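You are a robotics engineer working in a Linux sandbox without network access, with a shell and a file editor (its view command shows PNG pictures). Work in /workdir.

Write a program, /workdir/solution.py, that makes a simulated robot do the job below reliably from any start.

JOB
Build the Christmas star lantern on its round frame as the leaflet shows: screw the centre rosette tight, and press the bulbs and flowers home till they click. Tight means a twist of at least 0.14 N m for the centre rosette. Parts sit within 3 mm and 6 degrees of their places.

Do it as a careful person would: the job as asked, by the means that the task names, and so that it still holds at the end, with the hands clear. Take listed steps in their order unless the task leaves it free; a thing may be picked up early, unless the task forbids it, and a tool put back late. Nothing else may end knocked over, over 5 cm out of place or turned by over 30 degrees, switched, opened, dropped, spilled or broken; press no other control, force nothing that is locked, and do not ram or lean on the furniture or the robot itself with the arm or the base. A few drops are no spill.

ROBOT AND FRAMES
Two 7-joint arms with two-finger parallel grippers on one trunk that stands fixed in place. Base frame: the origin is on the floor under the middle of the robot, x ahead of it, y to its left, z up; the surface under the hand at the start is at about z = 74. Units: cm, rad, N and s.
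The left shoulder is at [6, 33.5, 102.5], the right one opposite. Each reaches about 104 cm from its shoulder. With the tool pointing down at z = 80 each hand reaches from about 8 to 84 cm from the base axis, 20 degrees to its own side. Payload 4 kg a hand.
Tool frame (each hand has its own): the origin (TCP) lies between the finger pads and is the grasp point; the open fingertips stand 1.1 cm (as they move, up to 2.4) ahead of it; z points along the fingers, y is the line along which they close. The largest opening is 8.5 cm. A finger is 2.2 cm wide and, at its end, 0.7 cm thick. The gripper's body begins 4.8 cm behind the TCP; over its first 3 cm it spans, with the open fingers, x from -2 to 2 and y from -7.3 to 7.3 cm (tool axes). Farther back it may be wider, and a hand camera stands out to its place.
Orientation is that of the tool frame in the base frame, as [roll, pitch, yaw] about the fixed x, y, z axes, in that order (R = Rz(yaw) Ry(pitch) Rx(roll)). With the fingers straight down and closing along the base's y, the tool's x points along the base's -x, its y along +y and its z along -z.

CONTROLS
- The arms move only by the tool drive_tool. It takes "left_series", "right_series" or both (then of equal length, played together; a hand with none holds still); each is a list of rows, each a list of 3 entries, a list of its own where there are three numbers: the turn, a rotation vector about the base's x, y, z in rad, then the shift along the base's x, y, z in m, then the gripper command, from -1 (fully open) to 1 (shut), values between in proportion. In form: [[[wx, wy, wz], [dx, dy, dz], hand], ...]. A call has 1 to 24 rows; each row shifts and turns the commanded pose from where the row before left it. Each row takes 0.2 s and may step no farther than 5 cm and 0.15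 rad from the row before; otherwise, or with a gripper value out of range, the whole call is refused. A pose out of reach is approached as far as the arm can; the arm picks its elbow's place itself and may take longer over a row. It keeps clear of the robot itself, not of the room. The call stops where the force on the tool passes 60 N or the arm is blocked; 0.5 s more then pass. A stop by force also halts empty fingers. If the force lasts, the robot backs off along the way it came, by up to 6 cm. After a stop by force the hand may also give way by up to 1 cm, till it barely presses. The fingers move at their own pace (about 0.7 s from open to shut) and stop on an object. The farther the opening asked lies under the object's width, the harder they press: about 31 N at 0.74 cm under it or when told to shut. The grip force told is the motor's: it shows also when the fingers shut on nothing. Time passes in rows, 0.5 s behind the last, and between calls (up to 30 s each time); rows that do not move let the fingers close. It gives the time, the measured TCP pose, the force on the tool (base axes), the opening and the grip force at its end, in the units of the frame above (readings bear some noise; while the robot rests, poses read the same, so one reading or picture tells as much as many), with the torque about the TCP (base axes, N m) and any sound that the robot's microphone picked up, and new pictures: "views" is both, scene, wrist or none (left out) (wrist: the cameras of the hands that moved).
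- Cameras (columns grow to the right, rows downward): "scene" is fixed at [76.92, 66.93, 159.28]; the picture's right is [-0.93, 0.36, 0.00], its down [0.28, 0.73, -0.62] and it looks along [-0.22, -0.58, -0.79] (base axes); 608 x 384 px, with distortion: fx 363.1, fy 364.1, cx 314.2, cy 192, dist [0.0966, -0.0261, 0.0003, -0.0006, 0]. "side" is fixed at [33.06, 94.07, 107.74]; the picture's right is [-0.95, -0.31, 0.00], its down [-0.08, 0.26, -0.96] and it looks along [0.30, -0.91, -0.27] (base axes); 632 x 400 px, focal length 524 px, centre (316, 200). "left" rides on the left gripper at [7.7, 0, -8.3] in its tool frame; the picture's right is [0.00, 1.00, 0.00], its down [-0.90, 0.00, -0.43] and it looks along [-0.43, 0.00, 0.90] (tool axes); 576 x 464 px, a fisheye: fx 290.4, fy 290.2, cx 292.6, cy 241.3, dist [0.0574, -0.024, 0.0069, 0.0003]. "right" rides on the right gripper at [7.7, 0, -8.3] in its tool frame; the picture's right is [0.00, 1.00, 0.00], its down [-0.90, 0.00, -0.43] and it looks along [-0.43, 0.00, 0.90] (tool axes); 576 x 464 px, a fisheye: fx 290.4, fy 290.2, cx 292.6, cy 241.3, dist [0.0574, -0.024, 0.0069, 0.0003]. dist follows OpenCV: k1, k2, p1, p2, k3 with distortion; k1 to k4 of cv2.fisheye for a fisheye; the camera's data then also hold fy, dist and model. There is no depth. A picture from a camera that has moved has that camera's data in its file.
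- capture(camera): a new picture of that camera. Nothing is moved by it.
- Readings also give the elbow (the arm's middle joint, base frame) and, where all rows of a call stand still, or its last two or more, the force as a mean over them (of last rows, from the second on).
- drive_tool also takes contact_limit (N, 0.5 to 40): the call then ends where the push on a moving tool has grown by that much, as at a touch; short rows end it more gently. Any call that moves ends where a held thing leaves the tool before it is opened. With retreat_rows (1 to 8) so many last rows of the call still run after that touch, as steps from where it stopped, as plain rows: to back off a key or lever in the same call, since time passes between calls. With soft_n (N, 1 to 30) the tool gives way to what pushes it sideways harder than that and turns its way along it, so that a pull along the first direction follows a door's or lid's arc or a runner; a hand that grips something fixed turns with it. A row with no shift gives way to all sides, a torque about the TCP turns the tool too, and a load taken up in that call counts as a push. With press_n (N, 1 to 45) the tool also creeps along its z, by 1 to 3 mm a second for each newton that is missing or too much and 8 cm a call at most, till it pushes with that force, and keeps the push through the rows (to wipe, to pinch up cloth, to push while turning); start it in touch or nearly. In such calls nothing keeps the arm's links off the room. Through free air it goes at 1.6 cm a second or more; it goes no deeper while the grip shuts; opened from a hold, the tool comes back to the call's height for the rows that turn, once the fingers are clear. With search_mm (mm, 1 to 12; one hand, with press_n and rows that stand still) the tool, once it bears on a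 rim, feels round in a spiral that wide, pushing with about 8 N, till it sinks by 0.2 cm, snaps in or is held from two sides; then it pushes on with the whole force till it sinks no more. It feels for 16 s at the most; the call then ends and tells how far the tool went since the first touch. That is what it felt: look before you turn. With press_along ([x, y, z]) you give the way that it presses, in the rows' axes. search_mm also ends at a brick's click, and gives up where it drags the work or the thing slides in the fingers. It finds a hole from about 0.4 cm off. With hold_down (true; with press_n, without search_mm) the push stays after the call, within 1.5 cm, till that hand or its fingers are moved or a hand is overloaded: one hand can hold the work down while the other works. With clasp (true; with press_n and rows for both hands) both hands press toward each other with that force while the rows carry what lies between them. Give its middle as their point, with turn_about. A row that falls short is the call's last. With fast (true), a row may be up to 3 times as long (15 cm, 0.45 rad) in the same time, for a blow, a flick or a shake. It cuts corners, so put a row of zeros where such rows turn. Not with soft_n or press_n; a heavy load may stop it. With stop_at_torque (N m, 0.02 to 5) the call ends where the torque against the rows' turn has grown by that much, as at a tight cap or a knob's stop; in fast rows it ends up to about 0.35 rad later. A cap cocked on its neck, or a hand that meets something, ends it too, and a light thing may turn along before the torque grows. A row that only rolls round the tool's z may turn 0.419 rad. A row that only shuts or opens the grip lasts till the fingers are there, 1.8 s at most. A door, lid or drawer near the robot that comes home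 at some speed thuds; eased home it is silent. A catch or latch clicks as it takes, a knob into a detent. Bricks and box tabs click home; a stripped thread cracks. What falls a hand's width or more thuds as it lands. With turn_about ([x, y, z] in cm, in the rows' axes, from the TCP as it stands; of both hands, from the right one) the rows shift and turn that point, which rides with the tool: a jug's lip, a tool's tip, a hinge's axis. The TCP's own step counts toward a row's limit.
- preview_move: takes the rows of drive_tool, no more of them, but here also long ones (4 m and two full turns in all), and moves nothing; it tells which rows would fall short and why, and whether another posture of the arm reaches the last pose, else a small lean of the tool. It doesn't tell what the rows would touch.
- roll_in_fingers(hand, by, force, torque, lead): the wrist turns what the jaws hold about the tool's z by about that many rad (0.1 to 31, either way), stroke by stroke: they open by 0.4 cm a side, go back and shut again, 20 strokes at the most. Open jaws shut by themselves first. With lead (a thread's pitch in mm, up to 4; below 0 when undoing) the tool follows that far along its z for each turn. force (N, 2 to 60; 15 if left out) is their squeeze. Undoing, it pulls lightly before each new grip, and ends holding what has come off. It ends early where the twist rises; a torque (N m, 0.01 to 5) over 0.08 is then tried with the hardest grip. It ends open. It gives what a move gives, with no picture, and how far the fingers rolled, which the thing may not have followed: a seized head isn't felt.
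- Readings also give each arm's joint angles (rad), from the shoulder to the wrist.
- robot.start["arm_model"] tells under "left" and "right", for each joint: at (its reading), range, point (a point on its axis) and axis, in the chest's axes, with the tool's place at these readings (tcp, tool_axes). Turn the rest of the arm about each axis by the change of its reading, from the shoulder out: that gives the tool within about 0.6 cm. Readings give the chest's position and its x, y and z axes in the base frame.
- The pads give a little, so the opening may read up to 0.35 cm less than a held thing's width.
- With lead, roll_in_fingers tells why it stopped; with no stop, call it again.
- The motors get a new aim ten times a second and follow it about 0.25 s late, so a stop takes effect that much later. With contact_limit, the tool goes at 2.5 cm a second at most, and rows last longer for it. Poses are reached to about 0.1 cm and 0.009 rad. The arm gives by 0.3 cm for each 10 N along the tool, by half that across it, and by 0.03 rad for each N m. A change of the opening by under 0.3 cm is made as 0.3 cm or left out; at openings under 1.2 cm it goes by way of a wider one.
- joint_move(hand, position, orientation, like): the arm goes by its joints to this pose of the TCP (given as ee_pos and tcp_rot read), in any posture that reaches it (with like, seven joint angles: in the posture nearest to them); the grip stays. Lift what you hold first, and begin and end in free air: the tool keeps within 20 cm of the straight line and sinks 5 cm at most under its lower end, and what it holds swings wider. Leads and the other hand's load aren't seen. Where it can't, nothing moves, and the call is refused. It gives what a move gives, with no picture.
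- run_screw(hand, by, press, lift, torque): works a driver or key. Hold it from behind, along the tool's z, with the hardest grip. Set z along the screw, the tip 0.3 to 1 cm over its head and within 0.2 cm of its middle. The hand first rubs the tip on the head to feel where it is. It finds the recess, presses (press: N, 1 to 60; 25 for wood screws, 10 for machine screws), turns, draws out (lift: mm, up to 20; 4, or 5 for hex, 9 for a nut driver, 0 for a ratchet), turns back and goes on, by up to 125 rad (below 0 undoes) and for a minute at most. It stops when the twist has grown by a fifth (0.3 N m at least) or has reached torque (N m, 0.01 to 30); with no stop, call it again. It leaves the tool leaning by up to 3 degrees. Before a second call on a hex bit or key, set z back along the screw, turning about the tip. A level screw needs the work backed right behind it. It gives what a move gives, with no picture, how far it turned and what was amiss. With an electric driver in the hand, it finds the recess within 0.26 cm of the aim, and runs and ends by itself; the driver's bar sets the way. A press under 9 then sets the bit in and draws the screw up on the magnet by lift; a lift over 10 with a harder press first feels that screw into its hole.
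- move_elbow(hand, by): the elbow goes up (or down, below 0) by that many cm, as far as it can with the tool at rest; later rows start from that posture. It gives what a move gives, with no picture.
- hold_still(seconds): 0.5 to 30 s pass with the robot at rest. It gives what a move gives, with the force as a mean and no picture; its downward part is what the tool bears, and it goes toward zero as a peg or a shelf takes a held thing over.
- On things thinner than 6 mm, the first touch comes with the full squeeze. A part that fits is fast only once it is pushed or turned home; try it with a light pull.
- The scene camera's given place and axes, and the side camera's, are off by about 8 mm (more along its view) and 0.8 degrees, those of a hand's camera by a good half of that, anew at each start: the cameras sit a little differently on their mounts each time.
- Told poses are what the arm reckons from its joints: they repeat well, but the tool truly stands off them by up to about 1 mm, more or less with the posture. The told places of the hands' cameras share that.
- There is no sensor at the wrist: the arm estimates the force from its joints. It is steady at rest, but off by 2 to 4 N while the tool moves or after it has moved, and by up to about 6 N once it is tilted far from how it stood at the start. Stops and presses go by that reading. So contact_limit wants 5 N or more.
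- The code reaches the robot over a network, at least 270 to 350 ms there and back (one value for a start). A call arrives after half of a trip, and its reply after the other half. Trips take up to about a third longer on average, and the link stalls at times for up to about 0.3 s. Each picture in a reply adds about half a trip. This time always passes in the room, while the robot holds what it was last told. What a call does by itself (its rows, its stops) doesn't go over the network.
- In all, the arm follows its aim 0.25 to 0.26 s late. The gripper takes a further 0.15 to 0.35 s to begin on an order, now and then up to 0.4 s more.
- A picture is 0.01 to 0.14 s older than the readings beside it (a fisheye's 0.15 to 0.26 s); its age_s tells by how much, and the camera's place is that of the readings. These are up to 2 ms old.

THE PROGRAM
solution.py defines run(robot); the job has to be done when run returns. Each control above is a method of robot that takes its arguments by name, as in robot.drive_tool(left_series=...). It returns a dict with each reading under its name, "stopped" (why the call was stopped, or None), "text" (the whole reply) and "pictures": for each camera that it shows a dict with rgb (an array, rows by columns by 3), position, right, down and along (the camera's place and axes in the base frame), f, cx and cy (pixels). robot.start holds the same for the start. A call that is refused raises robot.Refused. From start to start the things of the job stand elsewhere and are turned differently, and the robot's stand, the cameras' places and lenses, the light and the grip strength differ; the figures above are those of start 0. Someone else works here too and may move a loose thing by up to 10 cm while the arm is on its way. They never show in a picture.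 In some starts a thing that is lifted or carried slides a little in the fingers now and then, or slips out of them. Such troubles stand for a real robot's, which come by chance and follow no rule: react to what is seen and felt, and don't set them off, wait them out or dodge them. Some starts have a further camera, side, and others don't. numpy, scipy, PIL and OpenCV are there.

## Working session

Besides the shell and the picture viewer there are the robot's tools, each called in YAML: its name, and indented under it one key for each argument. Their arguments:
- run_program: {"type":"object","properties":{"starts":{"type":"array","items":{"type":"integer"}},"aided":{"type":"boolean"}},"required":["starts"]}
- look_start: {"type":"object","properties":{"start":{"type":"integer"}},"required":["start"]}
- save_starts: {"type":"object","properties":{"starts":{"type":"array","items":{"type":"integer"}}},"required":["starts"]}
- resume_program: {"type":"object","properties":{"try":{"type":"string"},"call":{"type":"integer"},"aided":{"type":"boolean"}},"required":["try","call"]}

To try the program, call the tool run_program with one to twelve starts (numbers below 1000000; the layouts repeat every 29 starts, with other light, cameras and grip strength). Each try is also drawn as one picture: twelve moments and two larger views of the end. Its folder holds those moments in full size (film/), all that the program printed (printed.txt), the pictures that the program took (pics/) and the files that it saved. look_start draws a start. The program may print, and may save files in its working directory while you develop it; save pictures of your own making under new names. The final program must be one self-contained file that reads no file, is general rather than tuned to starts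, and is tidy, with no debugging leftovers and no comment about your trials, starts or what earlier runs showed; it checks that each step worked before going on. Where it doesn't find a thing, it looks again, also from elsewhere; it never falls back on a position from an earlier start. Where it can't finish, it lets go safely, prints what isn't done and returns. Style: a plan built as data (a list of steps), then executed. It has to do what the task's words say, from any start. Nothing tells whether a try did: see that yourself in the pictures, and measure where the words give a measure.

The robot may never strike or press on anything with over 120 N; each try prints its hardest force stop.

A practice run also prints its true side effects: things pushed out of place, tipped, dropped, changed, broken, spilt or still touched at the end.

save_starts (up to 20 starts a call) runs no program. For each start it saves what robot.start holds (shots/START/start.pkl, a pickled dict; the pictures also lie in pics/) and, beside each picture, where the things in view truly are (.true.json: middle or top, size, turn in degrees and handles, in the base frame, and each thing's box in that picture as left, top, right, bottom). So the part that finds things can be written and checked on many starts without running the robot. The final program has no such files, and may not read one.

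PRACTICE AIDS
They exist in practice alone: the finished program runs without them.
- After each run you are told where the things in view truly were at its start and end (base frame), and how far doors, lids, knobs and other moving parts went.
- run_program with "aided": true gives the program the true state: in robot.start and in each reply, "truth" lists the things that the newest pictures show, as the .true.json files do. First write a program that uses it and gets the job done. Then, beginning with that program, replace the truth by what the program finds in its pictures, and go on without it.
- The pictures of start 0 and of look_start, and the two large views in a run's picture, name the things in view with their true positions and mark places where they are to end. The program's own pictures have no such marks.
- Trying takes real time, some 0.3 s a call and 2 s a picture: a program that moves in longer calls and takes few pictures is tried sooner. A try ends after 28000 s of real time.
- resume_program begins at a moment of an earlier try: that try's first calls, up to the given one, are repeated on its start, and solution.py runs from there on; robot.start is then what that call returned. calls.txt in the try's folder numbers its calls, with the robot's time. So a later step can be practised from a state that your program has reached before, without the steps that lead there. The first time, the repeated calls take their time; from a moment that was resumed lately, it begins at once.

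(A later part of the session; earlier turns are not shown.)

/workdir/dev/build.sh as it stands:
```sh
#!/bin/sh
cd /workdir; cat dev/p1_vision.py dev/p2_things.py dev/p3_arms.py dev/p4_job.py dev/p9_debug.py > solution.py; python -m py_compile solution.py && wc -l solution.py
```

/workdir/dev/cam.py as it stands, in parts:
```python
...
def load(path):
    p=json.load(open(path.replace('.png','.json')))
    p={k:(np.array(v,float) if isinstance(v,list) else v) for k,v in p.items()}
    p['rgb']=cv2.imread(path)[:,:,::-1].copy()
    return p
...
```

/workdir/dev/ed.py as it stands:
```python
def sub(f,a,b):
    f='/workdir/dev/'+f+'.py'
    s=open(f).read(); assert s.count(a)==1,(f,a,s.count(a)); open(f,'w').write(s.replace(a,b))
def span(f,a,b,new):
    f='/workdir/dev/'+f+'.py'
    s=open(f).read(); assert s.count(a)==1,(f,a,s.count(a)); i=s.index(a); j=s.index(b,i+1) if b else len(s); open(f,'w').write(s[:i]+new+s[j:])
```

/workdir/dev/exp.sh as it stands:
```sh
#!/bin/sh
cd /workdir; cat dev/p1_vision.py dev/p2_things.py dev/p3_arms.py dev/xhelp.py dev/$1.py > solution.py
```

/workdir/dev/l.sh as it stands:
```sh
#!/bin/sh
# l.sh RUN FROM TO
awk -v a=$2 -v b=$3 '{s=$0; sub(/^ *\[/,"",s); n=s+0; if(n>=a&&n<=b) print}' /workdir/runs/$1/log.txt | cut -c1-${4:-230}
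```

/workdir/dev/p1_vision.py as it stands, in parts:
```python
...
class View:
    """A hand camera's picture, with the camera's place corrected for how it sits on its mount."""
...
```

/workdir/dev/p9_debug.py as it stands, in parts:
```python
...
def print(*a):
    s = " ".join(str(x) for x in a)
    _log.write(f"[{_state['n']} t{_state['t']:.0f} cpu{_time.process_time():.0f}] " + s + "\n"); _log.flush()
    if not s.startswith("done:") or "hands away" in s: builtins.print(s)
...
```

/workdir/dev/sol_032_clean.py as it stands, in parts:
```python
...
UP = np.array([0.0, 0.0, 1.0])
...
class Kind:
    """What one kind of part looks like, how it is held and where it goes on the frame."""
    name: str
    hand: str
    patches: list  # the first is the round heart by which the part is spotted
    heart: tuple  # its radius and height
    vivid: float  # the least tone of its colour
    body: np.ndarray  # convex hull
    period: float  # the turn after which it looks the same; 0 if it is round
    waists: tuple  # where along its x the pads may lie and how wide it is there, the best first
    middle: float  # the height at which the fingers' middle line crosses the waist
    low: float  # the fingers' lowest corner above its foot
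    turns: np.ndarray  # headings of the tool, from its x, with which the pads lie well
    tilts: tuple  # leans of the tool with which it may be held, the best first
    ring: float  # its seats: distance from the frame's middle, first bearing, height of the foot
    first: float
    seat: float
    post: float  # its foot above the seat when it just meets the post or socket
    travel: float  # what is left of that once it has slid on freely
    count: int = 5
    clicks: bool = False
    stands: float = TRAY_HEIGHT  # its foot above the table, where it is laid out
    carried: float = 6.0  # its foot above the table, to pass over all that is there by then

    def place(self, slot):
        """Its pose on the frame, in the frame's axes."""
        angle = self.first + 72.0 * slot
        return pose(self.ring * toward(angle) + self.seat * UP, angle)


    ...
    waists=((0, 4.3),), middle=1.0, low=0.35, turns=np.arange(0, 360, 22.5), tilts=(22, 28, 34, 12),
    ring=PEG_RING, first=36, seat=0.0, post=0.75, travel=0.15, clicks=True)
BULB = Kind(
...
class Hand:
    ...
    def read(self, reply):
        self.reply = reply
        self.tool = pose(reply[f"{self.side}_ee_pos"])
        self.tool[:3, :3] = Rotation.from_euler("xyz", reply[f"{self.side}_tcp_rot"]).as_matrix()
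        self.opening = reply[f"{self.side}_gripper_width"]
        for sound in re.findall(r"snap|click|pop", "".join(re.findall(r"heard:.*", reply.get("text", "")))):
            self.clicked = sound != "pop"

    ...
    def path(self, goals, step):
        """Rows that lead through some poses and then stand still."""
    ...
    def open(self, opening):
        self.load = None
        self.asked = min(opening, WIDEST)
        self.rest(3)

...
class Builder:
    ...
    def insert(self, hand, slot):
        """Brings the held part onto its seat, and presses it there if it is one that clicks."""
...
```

View /workdir/dev/m1.png

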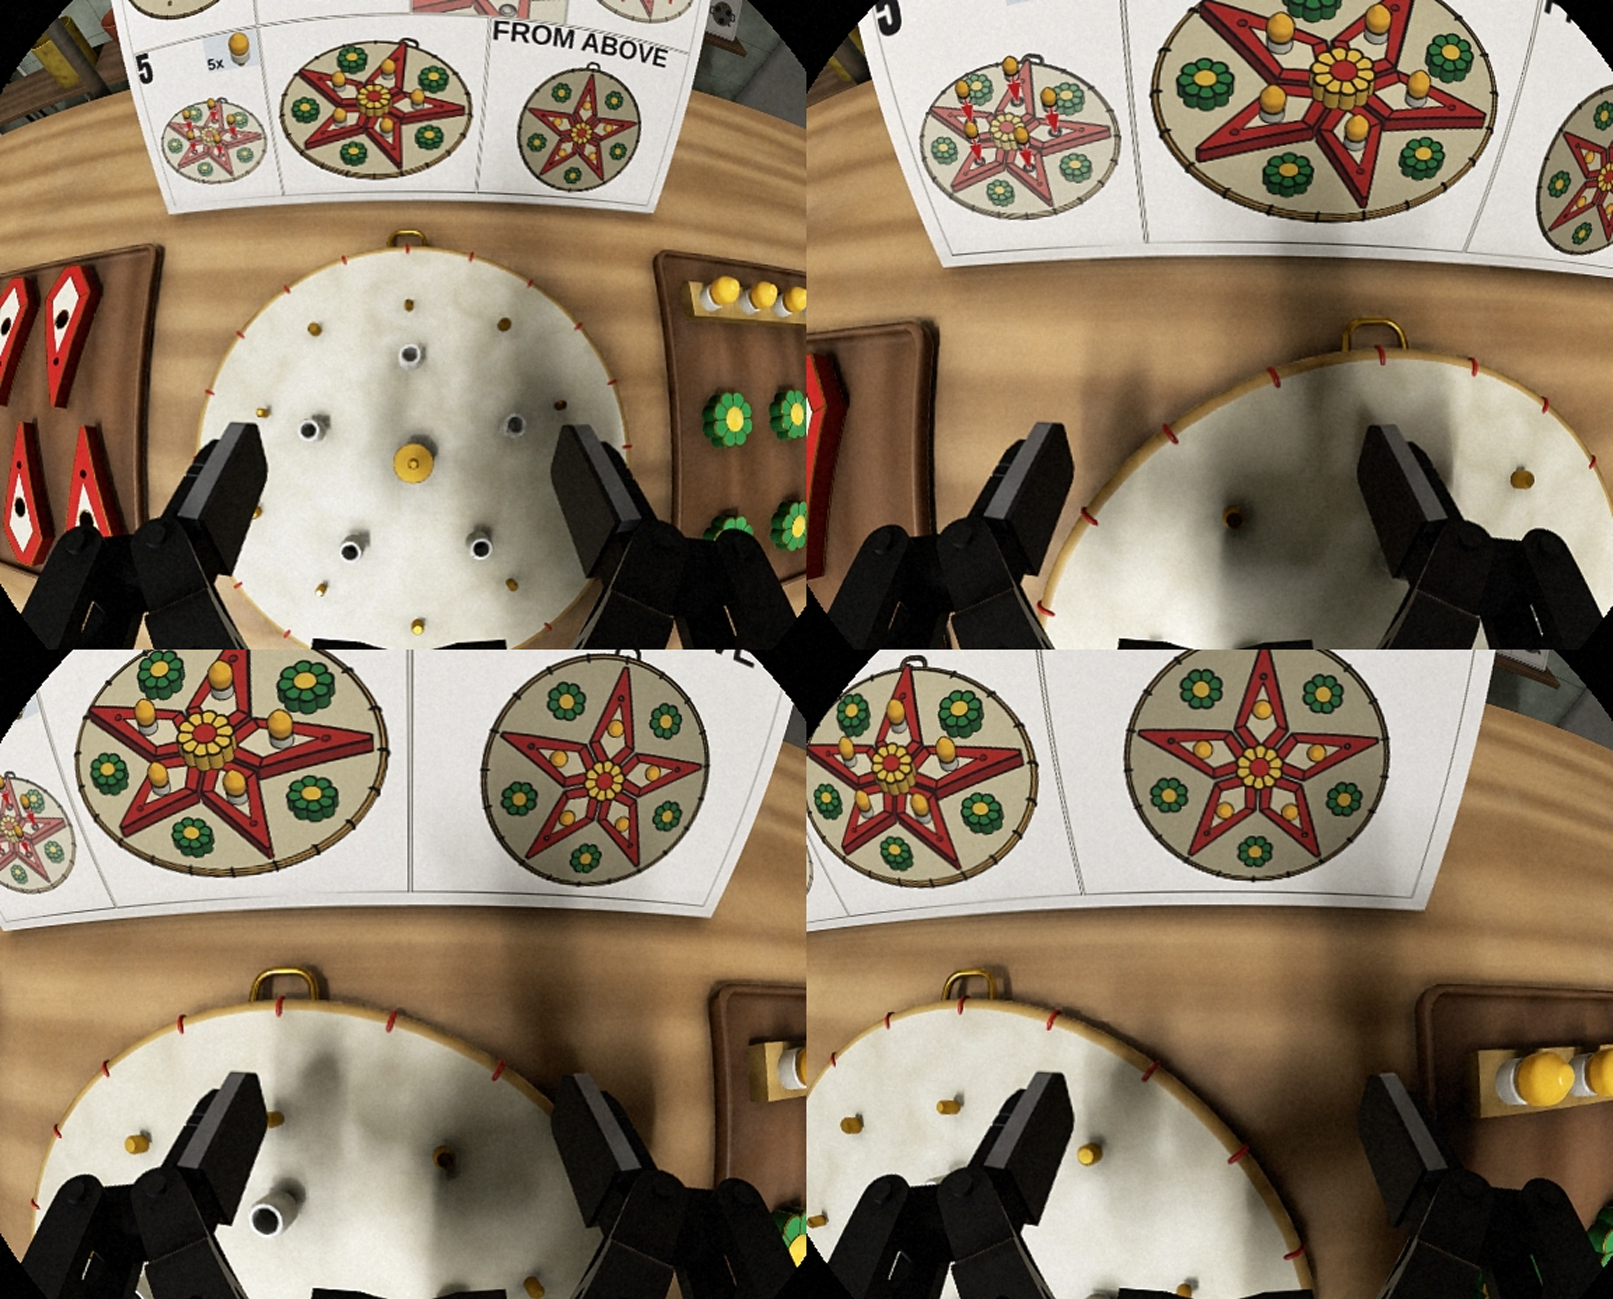

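```bash
cd /workdir; cat > dev/t_leaf.py <<'E'
import json,cv2,numpy as np,sys
exec(open('/workdir/dev/p1_vision.py').read())
p=json.load(open('runs/036_start0/pics/011_left.json')); p['rgb']=cv2.imread('runs/036_start0/pics/011_left.png')[:,:,::-1]
p['position']=np.array(p['position'])
v=View(p,np.zeros(6))
v.rgb=np.float32(p['rgb'])
# undistort toward panel, then homography from flower hearts
px=(np.array([[1323,694],[1343,800],[1255,852],[1168,796],[1200,689]])-[807,650])/1.4
K=np.array([[p['f'],0,p['cx']],[0,p['fy'],p['cy']],[0,0,1]]);D=np.array(p['dist'])
n=cv2.fisheye.undistortPoints(px[None].astype(float),K,D)[0]
b=np.array([-36,-108,180,108,36.])   # bearing, x up, y left
S=28
dst=np.c_[450-S*10.8*np.sin(np.radians(b)),450-S*10.8*np.cos(np.radians(b))]
H,_=cv2.findHomography(dst,n)
g=np.stack(np.meshgrid(np.arange(900.),np.arange(900.)),-1).reshape(1,-1,2)
uv=cv2.fisheye.distortPoints(cv2.perspectiveTransform(g,H),K,D).reshape(900,900,2).astype(np.float32)
im=cv2.remap(np.ascontiguousarray(p['rgb'][:,:,::-1]),uv[...,0],uv[...,1],cv2.INTER_CUBIC)
cv2.imwrite('dev/m1.png',im)
G=im[...,1].astype(float)
for c,bb in zip(dst,b):
    a=np.arange(0,360,2.); 
    s=np.mean([ndimage.map_coordinates(G,[c[1]-S*r*np.cos(np.radians(a)),c[0]-S*r*np.sin(np.radians(a))],order=1) for r in (1.3,1.45,1.6)],0)
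    z=np.sum(s*np.exp(1j*np.radians(8*a))); ph=np.degrees(np.angle(z))/8
    print('bearing',bb,'petal at',round(ph%45,1),'rel. radial',round((ph-bb)%45,1),'amp',round(abs(z)/len(a),1))
E
python dev/t_leaf.py
```

```text
bearing -36.0 petal at 22.8 rel. radial 13.8 amp 11.2
bearing -108.0 petal at 22.5 rel. radial 40.5 amp 7.6
bearing 180.0 petal at 22.3 rel. radial 22.3 amp 9.6
bearing 108.0 petal at 22.4 rel. radial 4.4 amp 10.0
bearing 36.0 petal at 22.3 rel. radial 31.3 amp 10.5
```

View /workdir/dev/m1.png

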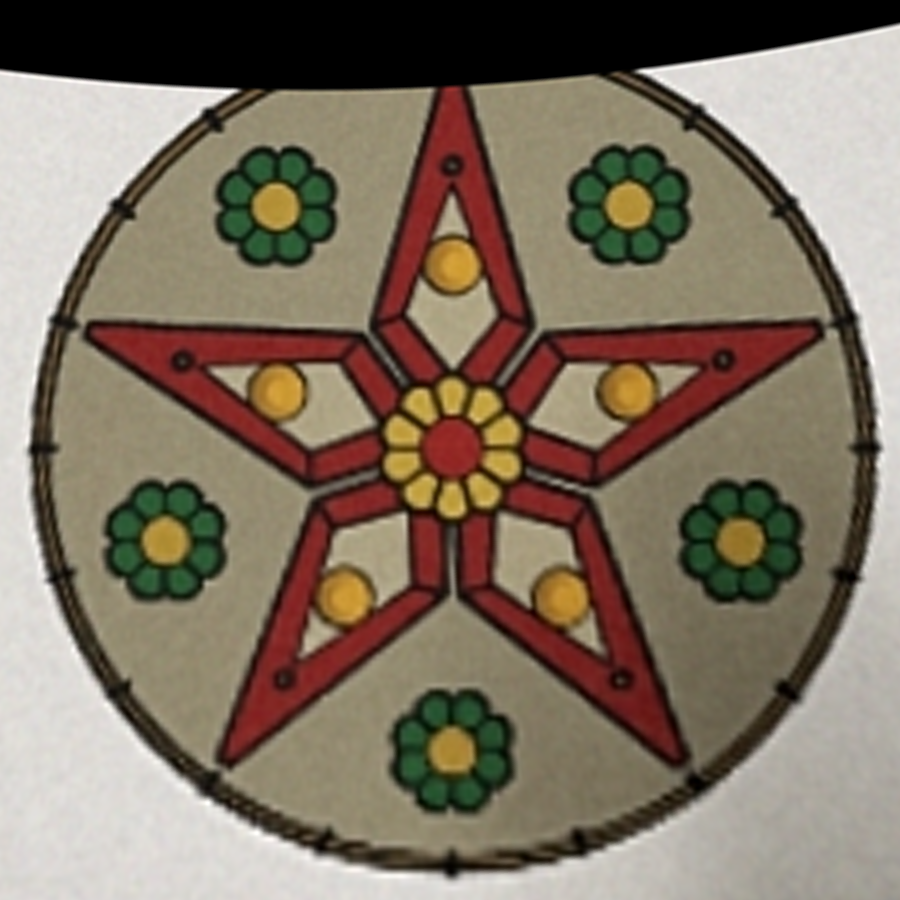

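```bash
cd /workdir; sh dev/l.sh 034_start220 215 345 | grep -v "near\|crossed\|follow\|stopped\|heard \|spotted" | cut -c1-175
```

```text
[218 t524 cpu38] done: screw the rosette tight
  [229] last [ 65.01 -37.02  74.76] y21.9 l0.0 support=0.92 seen=1. shares=[1.   0.86] moved=[ 0.02 -0.03 -0.    0.   -0.   -0.13]
  [230] shut [ 64.99 -36.99  74.76] y22.1 l0.0 opening=4.29 width=4.3 cost=0.07 off=[-0.    0.05  0.02] tilt=[-0.43 22.    0.  ]
  [234] held [66.76 -0.19 80.15] y34.9 l0.0 support=0.96 seen=1. shares=[1.   0.92] moved=[ 0.05  0.01 -0.    0.02 -0.11 -0.16] opening=4.29
  [236] held [72.51  1.03 77.47] y34.9 l0.0 support=0.89 seen=1. shares=[1.  0.8] moved=[-0.02  0.04 -0.    0.   -0.   -0.02] opening=4.29
  [238] felt [72.61  1.03 75.78] y35.0 l0.3 gap=0.22 hand=F[-2.2, -0.6, 5.8] w4.29 [12.5 22.1  0.2] 
  [239] pressed [72.62  1.04 75.74] y35.0 l1.2 gap=0.19 hand=F[-4.59, -1.97, 14.84] w4.29 [12.4 22.9  0.4] 
  [240] pressed [72.6   1.   75.62] y34.9 l1.9 gap=0.07 hand=F[-4.1, -2.22, 22.51] w4.29 [12.3 23.6  0.6] heard: snap
  [244] sits [72.49  1.   75.63] y38.2 l0.0 support=0.99 seen=1. shares=[1.   0.98] off=[-0.03 -0.02 -0.  ]
[244 t563 cpu40] done: press flower 1 home
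  [256] last [ 65.07 -29.03  74.76] y22.0 l0.0 support=0.94 seen=1. shares=[1.   0.89] moved=[ 0.03  0.01 -0.    0.   -0.    0.05]
  [257] shut [ 65.05 -29.04  74.76] y22.0 l0.0 opening=4.29 width=4.3 cost=0.02 off=[-0.01 -0.02  0.08] tilt=[-0.53 22.    0.  ]
  [261] held [55.93  1.28 80.2 ] y62.4 l0.0 support=0.95 seen=1. shares=[1.   0.91] moved=[ 0.06 -0.1  -0.    0.07 -0.09  0.35] opening=4.29
  [263] held [60.55  5.14 77.51] y62.3 l0.0 support=0.91 seen=1. shares=[1.   0.85] moved=[-0.01  0.06 -0.   -0.07  0.09 -0.06] opening=4.29
  [265] felt [60.52  5.15 75.72] y61.8 l0.1 gap=0.16 hand=F[1.1, -0.7, 5.9] w4.29 [38.9 22.1  0. ] 
  [266] pressed [60.59  5.22 75.69] y61.7 l0.9 gap=0.13 hand=F[-2.69, -3.01, 15.83] w4.29 [38.9 22.9 -0.1] 
  [267] pressed [60.56  5.17 75.59] y61.8 l1.3 gap=0.04 hand=F[-2.72, -2.99, 23.21] w4.29 [39.  23.3 -0.1] heard: snap
  [271] sits [60.51  5.15 75.63] y106.9 l0.0 support=0.97 seen=1. shares=[1.   0.95] off=[ 0.01 -0.02 -0.  ]
[271 t603 cpu43] done: press flower 2 home
  [283] last [ 55.46 -44.94  74.76] y21.8 l0.0 support=0.94 seen=1. shares=[1.   0.89] moved=[ 0.04 -0.04 -0.    0.   -0.   -0.08]
  [284] shut [ 55.42 -44.9   74.76] y21.9 l0.0 opening=4.29 width=4.3 cost=0.4 off=[-0.01 -0.02  0.01] tilt=[-0.6 22.   0. ]
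  [288] held [47.38 -7.17 80.06] y43.6 l0.0 support=0.92 seen=1. shares=[1.   0.86] moved=[ 0.1   0.1  -0.   -0.03 -0.07 -0.01] opening=4.29
  [290] held [52.89 -4.98 77.39] y44.1 l0.0 support=0.93 seen=1. shares=[1.   0.88] moved=[-0.04  0.03 -0.    0.07  0.15 -0.04] opening=4.29
  [293] pressed [52.88 -4.97 75.65] y43.8 l1.1 gap=0.09 hand=F[-2.59, -2.77, 14.71] w4.24 [21.1 22.9  0.8] heard: snap
  [297] sits [52.85 -5.03 75.63] y-173.0 l0.0 support=0.99 seen=1. shares=[1.   0.98] off=[-0.01 -0.   -0.  ]
[297 t641 cpu45] done: press flower 3 home
  [309] last [ 55.58 -28.95  74.76] y22.0 l0.0 support=0.95 seen=1. shares=[1.   0.91] moved=[ 0.05  0.01 -0.   -0.   -0.   -0.06]
  [310] shut [ 55.53 -28.96  74.76] y22.0 l0.0 opening=4.24 width=4.3 cost=0.37 off=[ 0.   -0.04 -0.  ] tilt=[-22.96  22.     0.  ]
  [314] held [ 54.87 -18.17  80.09] y70.8 l0.0 support=0.9 seen=1. shares=[1.   0.83] moved=[ 0.04 -0.04 -0.   -0.28  0.18 -0.4 ] opening=4.24
  [316] held [ 60.23 -15.41  77.44] y71.3 l0.0 support=0.89 seen=1. shares=[1.  0.8] moved=[ 0.05  0.   -0.    0.06 -0.1   0.09] opening=4.24
  [318] felt [ 60.25 -15.42  75.72] y71.3 l0.2 gap=0.17 hand=F[0.2, 0.7, 5.7] w4.24 [26.7 22.5 -0. ] 
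  [319] pressed [ 60.29 -15.39  75.63] y71.0 l0.9 gap=0.08 hand=F[-2.22, -0.68, 15.87] w4.24 [26.4 23.2 -0.1] 
  [320] pressed [ 60.33 -15.37  75.05] y71.3 l1.0 gap=-0.5 hand=F[-1.5, -0.95, 21.71] w4.16 [26.7 23.3 -0. ] heard: snap
  [324] sits [ 60.18 -15.42  75.63] y-69.4 l0.0 support=0.99 seen=1. shares=[1.   0.98] off=[-0.02 -0.01 -0.  ]
[324 t681 cpu47] done: press flower 4 home
  [336] last [ 55.52 -36.91  74.76] y22.0 l0.0 support=0.94 seen=1. shares=[1.   0.89] moved=[ 0.02  0.01 -0.    0.   -0.    0.01]
  [337] shut [ 55.5  -36.92  74.76] y22.0 l0.0 opening=4.24 width=4.3 cost=0.35 off=[-0. -0. -0.] tilt=[22. 22.  0.]
  [341] held [ 66.44 -12.56  80.17] y8.4 l0.0 support=0.9 seen=1. shares=[1.   0.83] moved=[ 0.04  0.05 -0.   -0.1  -0.07  0.07] opening=4.24
  [343] held [ 72.23 -11.59  77.37] y8.8 l0.0 support=0.89 seen=1. shares=[1.   0.82] moved=[-0.02 -0.03 -0.    0.02 -0.11  0.39] opening=4.24
  [345] felt [ 72.32 -11.65  75.66] y7.9 l0.2 gap=0.1 hand=F[-1.0, -1.0, 4.0] w4.24 [ 7.3 22.3  0.3] 
```

```bash
cd /workdir; python - <<'E'
import sys; sys.path.insert(0,'dev')
from ed import *
sub('p2_things','''    clicks: bool = False
''','''    clicks: bool = False
    spin: float = None  # how it is turned on the frame, unless it points outward
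''')
sub('p2_things','''self.seat * UP, angle)''','''self.seat * UP, angle if self.spin is None else self.spin)''')
sub('p2_things','''post=0.75, travel=0.15, clicks=True)''','''post=0.75, travel=0.15, clicks=True, spin=22.5)''')
E
cat dev/xhelp.py; cat dev/exp.sh; cat dev/e11.py | head -50
```

```text
def show(h,t=''):
    r=h.reply; s=h.side
    print(t, r['time_s'], r[s+'_ee_pos'], np.round(tool_angles(h.tool),1), 'F',r[s+'_ft_force'], r.get(s+'_mean force'),'M',r[s+'_moment'],'w',h.opening, *[x[:150] for x in r['text'].split('\n') if not x.startswith(('left_','right_','truth','time_s','chest','left joints','right joints'))])
#!/bin/sh
cd /workdir; cat dev/p1_vision.py dev/p2_things.py dev/p3_arms.py dev/xhelp.py dev/$1.py > solution.py
def run(robot):
    h = Hand(robot, "left"); h.asked = h.opening
    Z = (np.zeros(3), np.zeros(3))
    h.drive([(np.radians(6) * UP, np.zeros(3))] * 3 + [Z])
    h.shut(); h.press(14, soft_n=3)
    y0 = tool_angles(h.tool)[0]
    def tell(t):
        r = h.reply
        print(t, f"{wrap(tool_angles(h.tool)[0] - y0):.1f} M{r['left_moment'][2]:.2f} w{h.opening} z{h.tool[2,3]:.2f}", re.findall('heard.*', r['text']), (r['stopped'] or '')[:30])
    for k in range(3):
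        h.drive([(np.radians(-1.0) * UP, np.zeros(3))] * 24, press_n=14, stop_at_torque=0.6); tell('twist')
    for k in range(9):
        h.drive([(np.radians(-1.5) * UP, np.zeros(3))] + [Z] * 2, press_n=14); tell('step')
    h.open(7); h.aim = h.tool; h.rise(8)
```

```bash
cd /workdir; sh dev/build.sh; df -h /workdir | tail -1; du -sh runs
```

```text
1371 solution.py
/dev/vda        252G  5.7G   76G   7% /
4.2G	runs
```

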